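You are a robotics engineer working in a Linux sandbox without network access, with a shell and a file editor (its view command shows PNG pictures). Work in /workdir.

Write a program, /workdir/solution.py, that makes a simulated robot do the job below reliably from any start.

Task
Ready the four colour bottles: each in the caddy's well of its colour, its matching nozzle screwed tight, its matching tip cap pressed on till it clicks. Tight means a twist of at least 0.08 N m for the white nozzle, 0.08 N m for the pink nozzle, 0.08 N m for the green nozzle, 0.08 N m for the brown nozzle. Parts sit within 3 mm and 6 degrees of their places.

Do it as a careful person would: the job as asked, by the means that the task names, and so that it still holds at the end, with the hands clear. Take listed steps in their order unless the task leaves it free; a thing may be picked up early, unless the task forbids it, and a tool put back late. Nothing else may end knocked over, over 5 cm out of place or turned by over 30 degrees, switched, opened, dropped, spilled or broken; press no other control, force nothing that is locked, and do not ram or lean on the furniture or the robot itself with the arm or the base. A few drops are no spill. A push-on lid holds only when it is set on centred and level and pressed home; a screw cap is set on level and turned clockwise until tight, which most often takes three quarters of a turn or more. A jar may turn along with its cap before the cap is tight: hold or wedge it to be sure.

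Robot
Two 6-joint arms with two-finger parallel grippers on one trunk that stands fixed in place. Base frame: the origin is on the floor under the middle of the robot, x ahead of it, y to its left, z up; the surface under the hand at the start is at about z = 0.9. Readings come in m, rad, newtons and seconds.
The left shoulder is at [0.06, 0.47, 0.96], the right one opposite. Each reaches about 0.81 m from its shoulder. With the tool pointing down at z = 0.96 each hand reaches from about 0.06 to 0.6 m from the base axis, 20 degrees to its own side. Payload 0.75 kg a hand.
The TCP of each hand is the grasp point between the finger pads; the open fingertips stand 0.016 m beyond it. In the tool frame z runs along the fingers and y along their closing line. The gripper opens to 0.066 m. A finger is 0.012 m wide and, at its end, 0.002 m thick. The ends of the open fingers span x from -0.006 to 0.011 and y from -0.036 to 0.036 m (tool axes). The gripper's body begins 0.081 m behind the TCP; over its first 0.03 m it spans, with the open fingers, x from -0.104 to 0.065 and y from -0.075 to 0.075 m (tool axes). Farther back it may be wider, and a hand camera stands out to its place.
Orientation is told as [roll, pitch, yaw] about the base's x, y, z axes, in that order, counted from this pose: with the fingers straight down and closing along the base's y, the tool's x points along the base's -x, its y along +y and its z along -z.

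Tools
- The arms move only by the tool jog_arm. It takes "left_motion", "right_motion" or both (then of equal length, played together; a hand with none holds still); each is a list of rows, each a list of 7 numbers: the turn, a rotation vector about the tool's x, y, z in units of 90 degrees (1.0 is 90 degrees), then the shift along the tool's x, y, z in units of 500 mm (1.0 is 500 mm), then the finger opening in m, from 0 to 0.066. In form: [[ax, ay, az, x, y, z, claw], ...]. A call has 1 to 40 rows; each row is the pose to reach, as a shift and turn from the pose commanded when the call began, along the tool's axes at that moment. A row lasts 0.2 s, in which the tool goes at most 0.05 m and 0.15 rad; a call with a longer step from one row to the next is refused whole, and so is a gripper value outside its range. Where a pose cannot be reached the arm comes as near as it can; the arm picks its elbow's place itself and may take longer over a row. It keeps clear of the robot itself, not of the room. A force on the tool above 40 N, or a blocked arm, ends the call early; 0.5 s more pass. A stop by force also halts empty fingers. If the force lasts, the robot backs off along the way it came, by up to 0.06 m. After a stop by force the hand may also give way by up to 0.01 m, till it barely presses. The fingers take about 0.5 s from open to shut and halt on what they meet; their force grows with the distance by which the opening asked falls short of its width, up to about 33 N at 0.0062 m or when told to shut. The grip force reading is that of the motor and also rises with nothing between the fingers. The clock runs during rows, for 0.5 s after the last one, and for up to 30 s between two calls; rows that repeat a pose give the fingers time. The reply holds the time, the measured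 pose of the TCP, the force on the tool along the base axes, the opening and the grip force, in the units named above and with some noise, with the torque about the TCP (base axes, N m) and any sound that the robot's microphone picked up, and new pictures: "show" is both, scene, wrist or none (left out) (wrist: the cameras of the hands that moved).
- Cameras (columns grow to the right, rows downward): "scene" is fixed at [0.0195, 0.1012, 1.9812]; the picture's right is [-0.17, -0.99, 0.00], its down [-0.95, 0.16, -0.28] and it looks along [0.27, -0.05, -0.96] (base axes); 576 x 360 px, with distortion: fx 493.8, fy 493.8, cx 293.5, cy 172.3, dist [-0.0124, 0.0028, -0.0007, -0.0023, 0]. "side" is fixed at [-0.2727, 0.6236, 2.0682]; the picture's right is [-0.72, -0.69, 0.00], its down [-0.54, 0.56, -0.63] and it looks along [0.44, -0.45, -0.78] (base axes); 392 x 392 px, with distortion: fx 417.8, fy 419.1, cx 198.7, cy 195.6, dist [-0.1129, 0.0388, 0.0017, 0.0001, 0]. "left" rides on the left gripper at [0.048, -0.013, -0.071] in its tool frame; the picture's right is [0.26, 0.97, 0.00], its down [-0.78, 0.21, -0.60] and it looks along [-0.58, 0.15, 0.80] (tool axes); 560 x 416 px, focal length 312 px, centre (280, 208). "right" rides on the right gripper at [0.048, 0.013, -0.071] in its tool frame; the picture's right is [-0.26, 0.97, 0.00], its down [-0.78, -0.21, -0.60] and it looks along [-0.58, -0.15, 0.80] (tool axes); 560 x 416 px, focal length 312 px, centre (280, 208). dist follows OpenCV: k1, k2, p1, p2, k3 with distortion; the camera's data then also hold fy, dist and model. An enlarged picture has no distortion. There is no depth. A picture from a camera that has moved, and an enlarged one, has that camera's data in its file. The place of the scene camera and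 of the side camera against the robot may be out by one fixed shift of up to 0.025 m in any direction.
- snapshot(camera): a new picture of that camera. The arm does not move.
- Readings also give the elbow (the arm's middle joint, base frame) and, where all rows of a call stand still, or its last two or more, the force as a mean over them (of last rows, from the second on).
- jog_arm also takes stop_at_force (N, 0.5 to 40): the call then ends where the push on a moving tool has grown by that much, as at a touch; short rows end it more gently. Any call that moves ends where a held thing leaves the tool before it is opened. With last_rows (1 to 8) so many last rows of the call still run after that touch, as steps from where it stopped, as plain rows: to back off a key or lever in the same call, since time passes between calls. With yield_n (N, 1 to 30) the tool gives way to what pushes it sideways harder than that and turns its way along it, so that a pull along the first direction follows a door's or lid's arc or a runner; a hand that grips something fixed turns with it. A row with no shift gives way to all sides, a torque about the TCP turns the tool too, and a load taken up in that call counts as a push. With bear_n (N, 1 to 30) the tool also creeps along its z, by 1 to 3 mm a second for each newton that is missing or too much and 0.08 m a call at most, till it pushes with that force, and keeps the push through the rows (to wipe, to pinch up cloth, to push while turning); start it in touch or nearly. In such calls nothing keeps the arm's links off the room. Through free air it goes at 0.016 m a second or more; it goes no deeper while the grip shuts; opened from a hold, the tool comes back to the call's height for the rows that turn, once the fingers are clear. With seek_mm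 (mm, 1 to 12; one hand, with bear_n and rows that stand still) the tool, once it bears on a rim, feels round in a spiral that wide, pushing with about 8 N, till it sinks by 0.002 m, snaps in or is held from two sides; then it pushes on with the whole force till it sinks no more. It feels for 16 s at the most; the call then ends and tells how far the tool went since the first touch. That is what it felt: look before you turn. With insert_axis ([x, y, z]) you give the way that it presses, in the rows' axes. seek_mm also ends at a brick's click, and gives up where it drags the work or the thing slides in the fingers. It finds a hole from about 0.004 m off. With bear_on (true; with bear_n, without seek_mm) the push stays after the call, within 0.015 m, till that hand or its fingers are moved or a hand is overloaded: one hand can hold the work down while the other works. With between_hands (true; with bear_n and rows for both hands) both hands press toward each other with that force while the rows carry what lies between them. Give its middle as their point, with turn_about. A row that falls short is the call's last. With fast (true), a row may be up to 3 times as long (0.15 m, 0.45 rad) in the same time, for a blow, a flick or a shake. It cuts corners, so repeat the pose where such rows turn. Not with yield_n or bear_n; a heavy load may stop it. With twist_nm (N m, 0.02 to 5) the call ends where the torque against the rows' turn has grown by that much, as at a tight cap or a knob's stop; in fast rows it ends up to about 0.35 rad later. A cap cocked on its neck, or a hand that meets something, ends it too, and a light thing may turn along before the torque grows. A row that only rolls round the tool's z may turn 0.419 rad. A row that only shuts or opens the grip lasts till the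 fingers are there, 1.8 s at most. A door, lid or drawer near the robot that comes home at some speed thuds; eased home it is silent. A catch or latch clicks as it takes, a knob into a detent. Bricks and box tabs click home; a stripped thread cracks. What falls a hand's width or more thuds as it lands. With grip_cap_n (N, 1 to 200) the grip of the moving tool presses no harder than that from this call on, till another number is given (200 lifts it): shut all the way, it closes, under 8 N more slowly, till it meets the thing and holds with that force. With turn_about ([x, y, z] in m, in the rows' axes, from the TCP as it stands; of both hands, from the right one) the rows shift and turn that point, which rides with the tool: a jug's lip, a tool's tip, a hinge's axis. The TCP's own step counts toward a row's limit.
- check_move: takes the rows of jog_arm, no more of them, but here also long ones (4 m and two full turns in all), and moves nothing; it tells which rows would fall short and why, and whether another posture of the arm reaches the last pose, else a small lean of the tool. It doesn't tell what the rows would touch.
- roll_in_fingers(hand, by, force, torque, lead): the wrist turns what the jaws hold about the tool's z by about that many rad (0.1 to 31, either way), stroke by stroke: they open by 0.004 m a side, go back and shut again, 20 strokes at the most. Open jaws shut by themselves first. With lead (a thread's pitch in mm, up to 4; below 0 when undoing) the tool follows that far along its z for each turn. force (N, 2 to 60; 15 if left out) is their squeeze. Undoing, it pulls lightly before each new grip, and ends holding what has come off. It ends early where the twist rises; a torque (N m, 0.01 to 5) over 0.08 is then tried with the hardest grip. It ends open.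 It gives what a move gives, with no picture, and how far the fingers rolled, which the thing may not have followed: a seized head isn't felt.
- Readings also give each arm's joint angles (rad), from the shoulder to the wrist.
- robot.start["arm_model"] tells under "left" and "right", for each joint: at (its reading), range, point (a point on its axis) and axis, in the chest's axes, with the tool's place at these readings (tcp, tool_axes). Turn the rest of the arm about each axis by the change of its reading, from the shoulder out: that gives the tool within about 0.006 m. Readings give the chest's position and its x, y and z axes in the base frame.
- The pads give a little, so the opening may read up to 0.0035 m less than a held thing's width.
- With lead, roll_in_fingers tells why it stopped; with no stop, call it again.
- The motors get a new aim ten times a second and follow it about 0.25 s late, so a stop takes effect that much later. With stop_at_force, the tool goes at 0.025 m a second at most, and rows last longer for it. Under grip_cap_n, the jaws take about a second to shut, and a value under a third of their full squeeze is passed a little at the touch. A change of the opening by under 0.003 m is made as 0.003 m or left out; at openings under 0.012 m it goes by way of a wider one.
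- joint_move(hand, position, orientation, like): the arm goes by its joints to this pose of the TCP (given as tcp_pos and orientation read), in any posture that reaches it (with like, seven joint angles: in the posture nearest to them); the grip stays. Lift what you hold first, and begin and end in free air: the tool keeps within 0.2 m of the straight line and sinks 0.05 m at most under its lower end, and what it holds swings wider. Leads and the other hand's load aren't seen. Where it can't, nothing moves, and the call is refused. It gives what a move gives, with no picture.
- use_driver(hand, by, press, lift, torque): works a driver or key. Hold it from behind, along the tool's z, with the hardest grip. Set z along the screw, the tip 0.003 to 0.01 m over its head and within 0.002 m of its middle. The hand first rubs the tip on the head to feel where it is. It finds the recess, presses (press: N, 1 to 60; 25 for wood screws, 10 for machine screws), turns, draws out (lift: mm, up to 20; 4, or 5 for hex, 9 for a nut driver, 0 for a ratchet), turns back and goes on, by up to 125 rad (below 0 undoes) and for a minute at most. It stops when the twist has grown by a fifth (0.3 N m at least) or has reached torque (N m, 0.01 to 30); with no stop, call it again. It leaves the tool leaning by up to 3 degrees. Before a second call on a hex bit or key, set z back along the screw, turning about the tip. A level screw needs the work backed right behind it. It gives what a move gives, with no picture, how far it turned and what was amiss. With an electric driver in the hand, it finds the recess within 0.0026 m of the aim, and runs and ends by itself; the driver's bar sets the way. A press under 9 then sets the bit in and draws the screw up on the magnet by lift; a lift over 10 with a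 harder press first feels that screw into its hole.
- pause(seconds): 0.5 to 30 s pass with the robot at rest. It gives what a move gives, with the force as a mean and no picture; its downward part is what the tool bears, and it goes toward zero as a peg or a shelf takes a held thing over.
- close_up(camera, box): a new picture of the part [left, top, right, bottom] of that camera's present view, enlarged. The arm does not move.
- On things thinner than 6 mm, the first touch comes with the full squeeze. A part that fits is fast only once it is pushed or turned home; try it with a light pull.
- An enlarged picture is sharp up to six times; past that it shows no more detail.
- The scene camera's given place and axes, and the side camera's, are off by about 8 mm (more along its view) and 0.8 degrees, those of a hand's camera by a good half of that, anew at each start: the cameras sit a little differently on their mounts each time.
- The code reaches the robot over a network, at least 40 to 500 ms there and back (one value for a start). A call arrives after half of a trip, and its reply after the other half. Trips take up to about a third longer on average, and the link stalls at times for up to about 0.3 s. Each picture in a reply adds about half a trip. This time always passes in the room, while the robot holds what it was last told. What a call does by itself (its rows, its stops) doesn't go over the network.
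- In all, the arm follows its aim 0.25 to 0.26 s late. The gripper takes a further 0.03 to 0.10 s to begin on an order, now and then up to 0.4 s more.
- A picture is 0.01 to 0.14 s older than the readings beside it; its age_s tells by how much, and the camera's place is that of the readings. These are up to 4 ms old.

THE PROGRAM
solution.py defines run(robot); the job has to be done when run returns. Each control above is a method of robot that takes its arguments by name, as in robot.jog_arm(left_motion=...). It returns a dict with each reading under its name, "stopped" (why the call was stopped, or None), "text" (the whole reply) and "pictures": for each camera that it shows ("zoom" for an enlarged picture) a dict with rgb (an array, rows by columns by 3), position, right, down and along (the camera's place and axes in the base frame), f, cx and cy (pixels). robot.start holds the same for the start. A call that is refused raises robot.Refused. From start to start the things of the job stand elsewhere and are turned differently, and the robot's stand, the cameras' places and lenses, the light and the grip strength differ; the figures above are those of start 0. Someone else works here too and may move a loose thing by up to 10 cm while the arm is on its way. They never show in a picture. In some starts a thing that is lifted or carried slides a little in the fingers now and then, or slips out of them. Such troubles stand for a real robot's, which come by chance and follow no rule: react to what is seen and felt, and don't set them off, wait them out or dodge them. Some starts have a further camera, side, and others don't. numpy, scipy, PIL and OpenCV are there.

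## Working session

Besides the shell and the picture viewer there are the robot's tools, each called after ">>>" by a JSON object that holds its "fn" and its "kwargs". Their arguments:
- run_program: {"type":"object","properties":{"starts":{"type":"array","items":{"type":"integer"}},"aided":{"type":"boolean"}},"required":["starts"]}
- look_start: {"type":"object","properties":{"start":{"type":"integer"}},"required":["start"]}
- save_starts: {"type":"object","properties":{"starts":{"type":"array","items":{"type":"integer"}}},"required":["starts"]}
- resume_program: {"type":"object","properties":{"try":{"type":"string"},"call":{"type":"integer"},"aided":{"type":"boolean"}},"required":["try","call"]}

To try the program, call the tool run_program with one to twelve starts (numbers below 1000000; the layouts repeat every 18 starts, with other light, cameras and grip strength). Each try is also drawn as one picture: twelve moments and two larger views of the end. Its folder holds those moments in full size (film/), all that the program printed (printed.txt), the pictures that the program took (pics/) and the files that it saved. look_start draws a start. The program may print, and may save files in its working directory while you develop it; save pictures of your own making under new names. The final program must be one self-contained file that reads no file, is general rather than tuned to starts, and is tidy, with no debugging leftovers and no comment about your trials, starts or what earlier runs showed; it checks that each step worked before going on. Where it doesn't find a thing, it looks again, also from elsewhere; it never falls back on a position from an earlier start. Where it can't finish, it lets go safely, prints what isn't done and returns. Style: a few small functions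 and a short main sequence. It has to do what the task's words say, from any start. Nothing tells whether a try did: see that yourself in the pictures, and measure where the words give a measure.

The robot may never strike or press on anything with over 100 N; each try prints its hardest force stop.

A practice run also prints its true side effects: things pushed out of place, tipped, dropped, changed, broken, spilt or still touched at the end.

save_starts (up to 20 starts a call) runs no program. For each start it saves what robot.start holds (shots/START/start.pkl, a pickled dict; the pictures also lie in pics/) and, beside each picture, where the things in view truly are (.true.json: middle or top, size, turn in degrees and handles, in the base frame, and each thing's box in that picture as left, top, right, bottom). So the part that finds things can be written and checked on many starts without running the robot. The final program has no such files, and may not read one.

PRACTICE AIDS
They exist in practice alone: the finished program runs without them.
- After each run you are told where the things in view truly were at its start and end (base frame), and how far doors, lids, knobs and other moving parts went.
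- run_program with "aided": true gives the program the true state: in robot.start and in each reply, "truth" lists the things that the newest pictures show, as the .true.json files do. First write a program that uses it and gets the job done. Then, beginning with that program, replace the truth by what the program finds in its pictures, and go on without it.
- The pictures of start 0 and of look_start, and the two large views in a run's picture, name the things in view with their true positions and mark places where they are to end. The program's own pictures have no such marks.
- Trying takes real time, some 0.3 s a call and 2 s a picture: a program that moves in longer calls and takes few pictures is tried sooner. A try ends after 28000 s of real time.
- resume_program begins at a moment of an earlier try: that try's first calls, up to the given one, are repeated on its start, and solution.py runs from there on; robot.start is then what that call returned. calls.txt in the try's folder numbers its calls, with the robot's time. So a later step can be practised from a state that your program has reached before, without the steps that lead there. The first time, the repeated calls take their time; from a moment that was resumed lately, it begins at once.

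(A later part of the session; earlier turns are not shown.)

```bash
cd /workdir && cat src/g_calib.py src/e_maps.py; cat dev/head.py | head -150; cat build.sh ev.sh
```

```text
# ---------------------------------------------------------------- calibration

def aim(scene, arm, eye, target):
    """Bring a hand's camera, with the fingers open, to look at the target from about this place."""
    inward = unit((arm.shoulder - eye) * [1, 1, 0])
    for way, step in itertools.product((inward, -inward), np.arange(0, 0.3, 0.02)):
        for T in arm.vantages(eye + (way + UP / 3) * step, target):
            if scene.gaps(*bulk(arm, arm.reach(T), OPEN)).min() > 0.005:
                return travel(scene, arm, T, OPEN)
    raise Trouble(f"the {arm.side} hand cannot look at {np.round(target, 2)}")


def measure_mount(scene, arm):
    """Find the camera's true place on the hand from pictures of the fingers at two openings."""
    fits = []
    for shift in (0, 0.08, 0.16):
        travel(scene, arm, shifted(arm.home, (X + UP / 2) * shift))
        shots = []
        for opening in (0.036, OPEN):
            arm.grip(opening, show="wrist")
            shots.append((View(arm.reply["pictures"][arm.side], np.eye(4)), arm.width))
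        fits.append(fit_mount(arm.mount, shots[::-1]))
        if fits[-1][1] > 0.85:
            break
    arm.mount = arm.fingers_mount = max(fits, key=lambda fit: fit[1])[0]


def adjust(arms, traces, caddy):
    """Fit the joint offsets, the mounts and the caddy's place to all edges seen.

    Returns the caddy's pose and how far (pixels) each trace still misses.
    """
    def unpack(x):
        return ([a.offsets + x[3 + 17 * k:14 + 17 * k] for k, a in enumerate(arms)],
                [nudged(a.mount, x[14 + 17 * k:20 + 17 * k]) for k, a in enumerate(arms)],
                nudged(caddy, np.r_[0, 0, x[:3], 0]))

    def misses(x):
        offsets, mounts, place = unpack(x)
        sides = [arms.index(t.view.arm) for t in traces]
        return [t.misses(place, arms[k].corrected(t.view.reading, t.view.joints, offsets[k]) @ mounts[k])
                for t, k in zip(traces, sides)]

    def residuals(x):
        drift = [between(a.fingers_mount, m) * np.repeat([3000, 15000], 3) for a, m in zip(arms, unpack(x)[1])]
        loose = [o * [120, 240, 240, 40, 40, 40, 500, 500, 1000, 1000, 1000] for o in unpack(x)[0]]
        return np.concatenate(misses(x) + drift + loose + [x[:3] * 20])

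    x = least_squares(residuals, np.zeros(3 + 17 * len(arms)), x_scale=0.01, max_nfev=6).x
    (offsets, mounts, place), errors = unpack(x), [np.sqrt(np.mean(m ** 2)) for m in misses(x)]
    for arm, o, m in zip(arms, offsets, mounts):
        arm.offsets, arm.mount = o, m
    return place, errors


def find_caddy(scene):
    """Look for the caddy over the whole middle of the table, from one side after the other."""
    for x, y, arm in ((0.3, -0.1, 0), (0.3, 0.1, 1), (0.36, -0.2, 0), (0.36, 0.2, 1), (0.22, -0.02, 0)):
        aim(scene, scene.arms[arm], np.array([x, y, 1.3]), [x + 0.08, y / 3, TABLE])
        view = scene.arms[arm].look()
        trace, scene.caddy = trace_caddy(view, search_caddy(view, (0.4, y / 3), 0.24, np.arange(0, 360, 6) * DEG))
        if trace:
            return
    raise Trouble("the caddy was not found")


def caddy_traces(scene, arm):
    """Look at the caddy with the wrist in many postures, and give the edges seen each time."""
    for off, tilt, roll, height in ((-10, 10, 0, 0.22), (25, 20, 0, 0.26), (-35, 25, 60, 0.25), (20, 30, 140, 0.22),
                                    (-20, 45, 150, 0.26), (10, 20, -70, 0.28), (-25, 30, -130, 0.26)):
        target = scene.caddy[:3, 3] - 0.03 * arm.sign * Y
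        R = leaning(azimuth_of(target - arm.shoulder) + arm.sign * off * DEG, tilt * DEG, arm.sign * roll * DEG)
        ray = R @ arm.mount[:3, :3] @ unit([0, -0.22, 1])
        T = pose(R, target + ray * height / ray[2] - R @ arm.mount[:3, 3])
        poses = [shifted(T, step * unit((arm.shoulder - T[:3, 3]) * [1, 1, 0])) for step in np.arange(0, 0.3, 0.01)]
        for T in [T for T in poses if arm.leeway(arm.reach(T)) > 0.08 and T[0, 3] < target[0]][:1]:
            travel(scene, arm, T)
            view, yaws = arm.look(), azimuth_of(scene.caddy[:3, 0]) + np.arange(-9, 10, 3) * DEG
            trace = trace_caddy(view, search_caddy(view, scene.caddy[:3, 3], 0.07, yaws))[0]
            if trace:
                yield trace


def calibrate(scene):
    """Work out where the tools and cameras truly are, relative to the caddy."""
    for arm in scene.arms:
        measure_mount(scene, arm)
    for _ in range(3):
        find_caddy(scene)
        traces, errors = [], [np.inf]
        for trace in itertools.chain(*(caddy_traces(scene, arm) for arm in scene.arms)):
            traces.append(trace)
            scene.caddy, errors = adjust(scene.arms, traces, scene.caddy)
        views = [[t.view for t in traces if t.view.arm is arm] for arm in scene.arms]
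        if max(errors) < 2.5 and min(map(len, views)) > 3:
            for arm, own in zip(scene.arms, views):
                arm.gains = grey_gains(own)
            return
        for arm in scene.arms:
            arm.offsets, arm.mount = np.zeros(11), arm.fingers_mount
    raise Trouble("the views of the caddy do not agree")


# ---------------------------------------------------------------- finding the parts

SURVEY = dict(right=[(0.25, 0.08, 0.33, -0.02), (0.26, 0.25, 0.35, 0.2), (0.44, 0.2, 0.5, 0.16),
                     (0.5, 0.34, 0.55, 0.32), (0.55, 0.47, 0.58, 0.47), (0.5, 0.62, 0.54, 0.62),
                     (0.3, 0.6, 0.36, 0.58), (0.33, 0.42, 0.38, 0.4)],
              left=[(0.25, 0.08, 0.33, 0), (0.42, 0.16, 0.48, 0.14), (0.5, 0.36, 0.5, 0.34),
                    (0.25, 0.44, 0.38, 0.38), (0.22, 0.25, 0.38, 0.25)])


def survey(scene, shift=0.0):
    """Take pictures of the whole table; each entry of SURVEY is where a camera stands and where it looks."""
    views = []
    for arm in scene.arms:
        for x, y, to_x, to_y in SURVEY[arm.side]:
            aim(scene, arm, np.array([x - shift, (shift - y) * arm.sign, 1.31]), [to_x, -to_y * arm.sign, TABLE])
            views.append(arm.look())
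            views[-1].hide(apply(scene.caddy, CADDY_BOX))
    return views


def look_at(scene, shape, spot, arm=None):
    """Bring a hand's camera, or else the nearest one, close to a spot; returns that arm."""
    arm = arm or scene.by_distance(spot)[0]
    aim(scene, arm, spot + UP * (0.27 + shape.length / 3) + unit((arm.shoulder - spot) * [1, 1, 0]) * 0.12, spot)
    return arm


def inspect(scene, sought, spot):
    """Look closely at a spot; if the part sought, or another of its shape, is there, note its pose."""
    shape, fits = sought.shape, []
    for _ in range(2):
        spot = spot * [1, 1, 0] + UP * scene.ground(spot)
        around = spot + UP * shape.length / 2 + np.r_[np.eye(3), -np.eye(3)] * (shape.length / 2 + 0.02)
        view = sought.expected_in(look_at(scene, shape, spot).zoom(around))
        fits.append((*fit_askew(shape, view, recognise_resting(shape, view, spot, shape.radius + 0.008)), view))
        spot = shape.middle(fits[-1][0])
        if not 0.5 < fits[-1][1] < 0.85:
            break
    T, share, view = best_fit(fits)
    part = scene.parts.get((shape, colour_of(shape, view, T)))
    if share > 0.63 and part and part.T is None:
        ray, sunk = shape.middle(T) - view.T[:3, 3], scene.ground(shape.middle(T)) - shape.foot(T)
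        part.T = shifted(T, ray / ray[2] * sunk) if abs(sunk) < 0.005 else T


def search(scene, views, part, count=5, on_caddy=False):
    """Inspect the places that look most like a part in these views, until it is found."""
    for view, other in itertools.product(views, scene.known()):
        other.shape.hide(view, other.T)
    near = np.min([norm(GRID - arm.shoulder * [1, 1, 0], axis=-1) for arm in scene.arms], 0) < 0.68
    where = ((scene.from_caddy(GRID) == 0, scene.caddy[2, 3]) if on_caddy
             else (near & (GRID[..., 0] > scene.front - 0.07), TABLE))
    old_edges = None if part.last_seen is None else scene.edges
    for spot in itertools.islice(likely_spots(views, part.shape, part.colour, scene.boards, old_edges, *where), count):
        if part.T is None:
            inspect(scene, part, spot)


def search_around_caddy(scene, part):
    """Look for a part that may have fallen on the caddy, or down beside it."""
    views = []
    for x, y in ((-0.07, -0.04), (0.07, -0.04), (0.07, 0.05), (-0.07, 0.05)):
        spot = apply(scene.caddy, [x, y, 0])
        aim(scene, scene.by_distance(spot)[0], spot + UP * 0.33, spot)
        views.append(scene.by_distance(spot)[0].look())
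    search(scene, views, part, on_caddy=True)
    for view in views:
        view.hide(apply(scene.caddy, CADDY_BOX))
    search(scene, views, part)


def take_stock(scene):
    """Map the boards, find the parts, and mark whatever else stands about as to be kept clear of."""
    views = survey(scene)
    scene.boards = map_boards(views)
    for shape, colour in itertools.product((BOTTLE, NOZZLE, CAP), COLOURS[::-1]):
        search(scene, views, scene.parts[shape, colour])
    for view, part in itertools.product(views, scene.known()):
        part.shape.hide(view, part.T)
    scene.edges, from_caddy = overlay(views, edginess, TABLE + BOARD, 0.005, 0.7), scene.from_caddy(GRID)
    clutter = map_clutter(views, (cv2.dilate(scene.boards, disc(0.02)) > 0) | (from_caddy < 0.015)
                          | (GRID[..., 0] < scene.front + 0.05))
    outside, inside = (cv2.distanceTransform(mask, cv2.DIST_L2, 5) * CELL for mask in (1 - clutter, clutter))
    scene.clutter = outside - inside, TABLE + np.clip(1.5 * (from_caddy - 0.02), 0, 0.28)


def find(scene, part):
    """Make sure that a part's pose is known, looking again if it was lost."""
    if part.T is None and part.last_seen is not None:
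        inspect(scene, part, part.last_seen)
        if part.T is None:
            search(scene, [scene.by_distance(part.last_seen)[0].look()], part, 2)
        if part.T is None and scene.from_caddy(part.last_seen) < 0.1:
            search_around_caddy(scene, part)
    for shift in (0, 0.05):
        if part.T is None:
            search(scene, survey(scene, shift), part)
    if part.T is None:
        raise Trouble(f"the {part} was not found")


def follow_caddy(scene):
    """Look at the caddy again; if it has been moved, note its new place and that its bottles are to be checked."""
    view = look_at(scene, BOTTLE, scene.caddy[:3, 3]).look()
    for part in scene.known():
        part.shape.hide(view, part.T)
    trace, rough = trace_caddy(view, search_caddy(view, scene.caddy[:3, 3], 0.13, np.arange(0, 360, 4) * DEG))
    if trace:
        caddy = nudged(rough, np.r_[0, 0, solve(lambda x: trace.misses(nudged(rough, np.r_[0, 0, x, 0])), 3, 5), 0])
        if max(norm(apply(caddy, well) - apply(scene.caddy, well)) for well in WELLS.values()) > 0.002:
            scene.caddy = caddy
            for part in scene.parts.values():
                part.done = False


def observe(scene, arm, part, slack=RESTING):
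    """Correct a part's pose from an enlarged picture; False if it is not seen where it should be."""
    view = part.expected_in(scene.mask(arm.zoom(apply(part.T, part.shape.points)), part))
    fit = fit_near(part.shape, view, part.T, slack)
    T, share = fit if part.seated else fit_askew(part.shape, view, fit)
    if share > 0.6:
        part.T = T
    return share > 0.6


def check_hold(arm):
    """See how the held part sits in the fingers."""
    part, axes = arm.held, arm.tool[:3, :3]
    part.T = arm.tool @ arm.hold.H
    if not arm.gripping:
        raise Trouble(f"the {part} slipped out of the fingers")
    view = part.expected_in(arm.zoom(apply(part.T, part.shape.points)))
    fit = fit_near(part.shape, view, part.T, GRIPPED, axes)
    if fit[1] < 0.9:
        pivot = pose(axes, part.middle if part.shape is CAP else arm.tool[:3, 3] + axes[:, 2] * 0.01)
        poses = [pivot @ pose(turn(Y * a)) @ inv(pivot) @ part.T for a in np.arange(-60, 61, 6) * DEG]
        other = recognise(part.shape, view, poses, 0.012, GRIPPED, axes, axes.T[::2])
        fit = other if other[1] > fit[1] + 0.05 else fit
    if fit[1] > 0.55:
        part.T, arm.hold.H = fit[0], inv(arm.tool) @ fit[0]


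# ---------------------------------------------------------------- maps of the table

CELL, BOARD = 0.002, 0.008
GRID = np.stack(np.meshgrid(np.arange(0.14, 0.8, CELL), np.arange(-0.8, 0.66, CELL), [0], indexing="ij"), -1)[:, :, 0]


def cells(points):
    """The indices of the map cells under these points."""
    index = np.round((np.asarray(points) - GRID[0, 0])[..., :2] / CELL).astype(int)
    return tuple(np.clip(index, 0, np.subtract(GRID.shape[:2], 1)).T)


def disc(radius):
    return cv2.getStructuringElement(cv2.MORPH_ELLIPSE, (2 * round(radius / CELL) + 1,) * 2)


def blurred(layer, radius):
    return cv2.GaussianBlur(layer, (0, 0), radius / CELL)


def overlay(views, measure, height, spread=0.0, quantile=0.5):
    """A measure of the pictures laid on the level plane at this height, as the views agree on it."""
    layers = []
    for view in views:
        pixels = view.project(GRID + UP * height)
        seen = sample(cv2.erode(view.free, np.ones((7, 7))), pixels) > 0.99
        layer = cv2.dilate(sample(measure(view.image).astype(np.float32), pixels) * seen, disc(spread))
        layers.append(np.where(seen, layer, np.nan))
    rank = np.round((np.isfinite(layers).sum(0) - 1) * quantile - 0.01).astype(int)
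    return np.nan_to_num(np.take_along_axis(np.sort(layers, 0), rank[None], 0)[0])


def edginess(image):
    return np.hypot(*np.gradient(cv2.GaussianBlur(tones(image)[..., 0], (0, 0), 1.5)))


def map_boards(views):
    """Where the blue boards lie."""
    blue = overlay(views, lambda image: likeness(image, "board"), TABLE + BOARD, quantile=0.7) > 0.4
    blue = cv2.morphologyEx(blue.astype(np.uint8), cv2.MORPH_OPEN, disc(0.006))
    boards = np.zeros_like(blue)
    for contour in cv2.findContours(blue, cv2.RETR_EXTERNAL, cv2.CHAIN_APPROX_SIMPLE)[0]:
        box = cv2.minAreaRect(contour)
        if 0.12 < min(box[1]) * CELL and max(box[1]) * CELL < 0.26:
            cv2.fillConvexPoly(boards, cv2.boxPoints(box).round().astype(np.int32), 1)
    return boards


def map_clutter(views, known):
    """Where other things stand: whatever shows edges in most views outside the known region, and all behind it."""
    busy = (overlay(views, edginess, TABLE, 0.012, 0.35) > 0.011) & ~known
    busy = cv2.morphologyEx(busy.astype(np.uint8), cv2.MORPH_OPEN, disc(0.012))
    return np.maximum.accumulate(cv2.erode(busy, disc(0.008)), 0)


def likely_spots(views, shape, colour, boards, old_edges, region, level):
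    """The places in a region that look most like a thing of this size and colour, best first.

    A white thing on the grey table shows only by its edges, so these count, unless they are known to be old.
    """
    height, size = level + min(shape.radius, 0.016), shape.radius
    layer = overlay(views, lambda image: likeness(image, colour), height)
    edges = overlay(views, edginess, height, size / 2)
    busy = np.minimum(edges / 0.015, 1) * (1 - cv2.dilate(boards, disc(0.01)))
    if colour == "white":
        fresh = 0.5 * busy if old_edges is None else (edges - cv2.dilate(old_edges, disc(size / 2))) / 0.015
        layer *= np.clip(fresh, cv2.erode(boards, disc(0.004)), 1)
    layer, busy = blurred(layer, size * 0.6), blurred(busy, size * 0.6)
    ring = [(heading(a)[:2] * (size * 2 + 0.012) / CELL).round().astype(int) for a in np.arange(12) * 30 * DEG]
    score = layer - np.sort([np.roll(layer + 0.3 * busy, step, (0, 1)) for step in ring], 0)[7]
    score[~region] = -1
    while score.max() > 0.03:
        spot = GRID.reshape(-1, 3)[score.argmax()]
        score[norm(GRID - spot, axis=-1) < size * 2] = -1
        yield spot


import builtins, pickle, time, os, sys, traceback, functools
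np.set_printoptions(precision=3, suppress=True, linewidth=220)
D = dict(n=0, calls=0, t=0., truth={}, depth=0, scene=None, draw=True)
def log(*a):
    with open('log.txt', 'a') as f: builtins.print('%4d %5.0f' % (D['calls'], D['t']), '  ' * D['depth'], *a, file=f)
def extra(r):
    return ' | '.join(l for l in r['text'].split('\n') if not l.startswith(('left_', 'right_', 'chest', 't:', 'left joints', 'right joints', 'left joint', 'right joint')))
class Spy:
    def __init__(s, robot):
        s.robot, s.start, s.Refused = robot, dict(robot.start), robot.Refused; s.note(robot.start); D['extra'] = 0
        if 'left' not in robot.start.get('pictures', {}) or 'right' not in robot.start['pictures']:
            s.start['pictures'] = {side: robot.snapshot(camera=side)['pictures'][side] for side in ('left', 'right')}; D['extra'] = 2
    def note(s, r):
        D['t'] = r.get('t', D['t'])
        for t in r.get('truth', []):
            n = t['name'].replace('squeeze ', ''); o = D['truth'].get(n); D['truth'][n] = t
            held = D['scene'] and any(str(a.held) == n for a in D['scene'].arms)
            p = D['scene'] and next((p for p in D['scene'].parts.values() if str(p) == n), None)
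            if p and p.shape is BOTTLE and p.done and (t['centre'][2] > .9745 or t.get('tilt', 0) > 3) and o and (o['centre'] != t['centre']): log('## RAISED', n, t['centre'], 'tilt', t.get('tilt'))
            if o and not held and n != D.get('cur') and norm(np.subtract(o['centre'], t['centre'])) > .006: log('## MOVED', n, o['centre'], '->', t['centre'], 'tilt', t.get('tilt'))
    def __getattr__(s, name):
        def call(**k):
            r = getattr(s.robot, name)(**k); D['calls'] += 1; s.note(r)
            if r['stopped'] or 'heard' in r['text']: log('!!', name, r['stopped'], extra(r)[:250])
            return r
        return call
def mm(v): return np.round(np.asarray(v) * 1e3, 1)
def tru(part):
    t = D['truth'].get(str(part))
    return '' if t is None or part.T is None else 'est-truth %s z%.4f tilt %s/%.0f' % (mm(part.middle - t['centre']), t['centre'][2], t['tilt'], angle(part.T[:3, 2], UP) / DEG)
def draw(view, items, name):
    im = np.clip(view.image, 0, 255).astype(np.uint8)[..., ::-1].copy()
    im[view.free < 1] = im[view.free < 1] // 4 * 3 + np.array([60, 0, 0], np.uint8)
    for shape, T in items:
        for q in np.clip(shape.outline(view, T)[1], -9, 2000): cv2.circle(im, (int(q[0] * 4) - 2, int(q[1] * 4) - 2), 4, (0, 255, 255), -1, cv2.LINE_AA, 2)
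    cv2.imwrite('d%04d_%s.jpg' % (D['calls'], name), im[::-1, ::-1])
def pack(v): return dict(rgb=np.clip(v.image, 0, 255).astype(np.uint8), f=v.f, cx=v.centre[0], cy=v.centre[1], T=v.T, free=v.free.astype(np.uint8))
def wrap(name, before=None, after=None):
    f = globals()[name]
    def g(*a, **k):
        c = before(*a, **k) if before else None
        D['depth'] += 1
        try: r = f(*a, **k)
        finally: D['depth'] -= 1
        if after: after(r, c, *a, **k)
        return r
    globals()[name] = g
def _fit(r, c, shape, view, T, *a, **k): D['fit'] = (shape, view, T, r, a)
def _rec(r, c, shape, view, poses, *a, **k):
    if len(a) > 1 and r[1] > c[3][1] + .05: D['fit'] = c[:3] + (r, c[4]); log('(searched)')
def _ask(r, c, shape, view, fit):
    D['fit'] = c[:3] + (r, c[4])
    if r is not fit: log('(askew %.2f)' % fit[1])
def fitlog(tag, part=None):
    shape, view, T, (T2, q), a = D['fit']; draw(view, [(shape, T2)], tag.replace(' ', '_'))
    pickle.dump((shape.name, pack(view), T, T2, q, a), open('f%04d.pkl' % D['calls'], 'wb'))
    log(tag, 'share %.2f' % q, 'moved', mm(shape.middle(T2) - shape.middle(T)), '%.1fdeg' % (angle(T[:3, 2], T2[:3, 2]) / DEG), tru(part) if part else '')
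def st(arm, tag):
    log(tag, arm.side, 'p', mm(arm.tool[:3, 3]), 'F', np.array(arm.reply[arm.side + '_wrist_force']), 'M', np.array(arm.reply[arm.side + '_ft_torque']), 'w %.1f' % (arm.width * 1e3))
wrap('fit_near', after=_fit); wrap('recognise', lambda *a, **k: D.get('fit'), _rec); wrap('fit_askew', lambda *a: D['fit'], _ask)
wrap('recognise_resting', after=lambda r, c, shape, view, spot, span: D.update(fit=(shape, view, shape.resting(spot, 0, 0), r, ())))
wrap('inspect', after=lambda r, c, sc, p, spot: fitlog('inspect %s %s' % (p.shape.name, colour_of(p.shape, D['fit'][1], D['fit'][3][0])), sc.parts.get((p.shape, colour_of(p.shape, D['fit'][1], D['fit'][3][0])))))
wrap('observe', after=lambda r, c, sc, arm, part, *a: fitlog('observe %s' % part, part))
wrap('check_hold', after=lambda r, c, arm: fitlog('hold %s' % arm.held, arm.held))
wrap('adjust', after=lambda r, c, *a: D.update(cal=np.round(r[1], 1)))
wrap('fit_mount', after=lambda r, c, *a: log('mount %.2f' % r[1]))
wrap('calibrate', after=lambda r, c, sc: log('calibrated', D['cal'], sc.caddy[:3, 3], D['truth'].get('colour caddy', {}).get('centre'), [a.gains for a in sc.arms]))
wrap('trace_caddy', after=lambda r, c, *a: D.update(tr=r[0]))
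wrap('follow_caddy', lambda sc: sc.caddy, lambda r, c, sc: log('caddy', D['tr'] and (len(D['tr'].points), D['tr'].shown, mm(solve(lambda x: D['tr'].misses(nudged(c, np.r_[0, 0, x, 0])), 3, 5))), 'FOLLOWED %s' % mm(between(c, sc.caddy)) if sc.caddy is not c else ''))
wrap('plan', after=lambda r, c, sc, part: log('plan', part, r[0].side, 'lean %.0f' % (r[1].lean / DEG), 'roll', int(r[1].H[1, 1] < 0) , None if r[2] is None else r[2][:3, 2:].T.ravel()))
wrap('lower', after=lambda r, c, arm, *a: st(arm, 'lowered %.1f off %s' % (r * 1e3, mm(between(arm.goal, arm.tool)[3:]))))
wrap('close_in', after=lambda r, c, arm, tool: st(arm, 'closed in %s' % mm(between(tool, arm.tool)[3:])))
wrap('longest_stroke', after=lambda r, c, *a: log('stroke', r[0].side, 'lean %.0f' % (r[1].lean / DEG), round((r[2][0] - r[2][-1]) / DEG)))
wrap('stroke', after=lambda r, c, arm, part, tools, push: st(arm, 'stroke %s/%d %s' % (r[0], len(tools) - 1, r[1])))
wrap('let_go', after=lambda r, c, sc, arm: log('let go at %.0f' % (arm.opening * 1e3)))
wrap('press', after=lambda r, c, arm, *a: st(arm, 'pressed %s' % r))
_follow = Arm.follow
def follow(self, path, push=np.zeros(3), **o):
    _follow(self, path, push, **o)
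    if norm(push) and (len(path) > 2 or not push[0] and not push[1]): st(self, 'push %s off %s %s' % (push.round(0), mm(between(path[-1], self.tool)[3:]), (between(path[-1], self.tool)[:3] / DEG).round(1)))
Arm.follow = follow
_settle, _send = Arm.settle, Arm.send
def settle(self, goal, *a, **k):
    D['trail'] = []; D['goal'] = goal
    try: _settle(self, goal, *a, **k)
    finally: trail, D['goal'] = D['trail'], None
    with open('settle.txt', 'a') as f: builtins.print(D['calls'], self.side, *['%.1f,%.1f,%.1f' % tuple(t) for t in trail], '| trim', mm(self.trim), file=f)
def send(self, aims, **o):
    _send(self, aims, **o)
    if D.get('goal') is not None: D['trail'].append(mm(between(D['goal'], self.tool)[3:]))
Arm.settle, Arm.send = settle, send
def save(scene, name):
    pickle.dump((scene.caddy, scene.boards, scene.clutter, None, {str(p): {k: v for k, v in p.__dict__.items() if k not in ('shape', 'seat')} for p in scene.parts.values()},
                 [{k: v for k, v in a.__dict__.items() if k in ('mount', 'listed_mount', 'offsets', 'biases', 'aim', 'opening', 'lead', 'fingers_mount', 'goal', 'trim', 'gains')} for a in scene.arms], D['calls']), open(name, 'wb'))
def restore(scene, name):
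    scene.caddy, scene.boards, scene.clutter, _, P, A, D['calls'] = pickle.load(open(name, 'rb'))
    D['calls'] += D['extra']
    for p in scene.parts.values(): p.__dict__.update(P[str(p)])
    for a, d in zip(scene.arms, A): a.__dict__.update(d); a.read(a.robot.start)
def mark(scene, tag=''):
    save(scene, 's%04d.pkl' % D['calls']); log('== saved', tag)
def print(*a):
    log('PRINT', *a)
    if sys.exc_info()[1] is not None and not isinstance(sys.exc_info()[1], Trouble): log(traceback.format_exc())
_attempt = attempt
def attempt(scene, step, *things, **k):
    D['scene'], D['cur'] = scene, things and str(things[0])
    ok = _attempt(scene, step, *things, **k)
    if things: things[0].done = ok
    mark(scene, '%s %s %s' % (step.__name__, D['cur'] or '', ok)); return ok
#!/bin/bash
# build.sh experiment.py... : library + development helpers + the experiment;  build.sh : the final program
cd /workdir
if [ $# = 0 ]; then cat src/*.py > solution.py; else cat src/*.py dev/head.py "$@" > solution.py; fi
python3 -m py_compile solution.py; python3 -m pyflakes solution.py 2>/dev/null | grep -i "undefined" ; true
#!/bin/bash
# ev.sh run [from] [to] [width]: events of a log
grep -v "torque grew\|heard: snap" runs/$1/log.txt | awk -v a=${2:-0} -v b=${3:-99999} '$1>=a && $1<=b && (/PRINT|!!|##|INJECT|caddy|saved| plan |Trace|Error/) && !/stroke/' | sed 's/; the commanded pose.*//; s/  */ /g' | cut -c1-${4:-130}
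```

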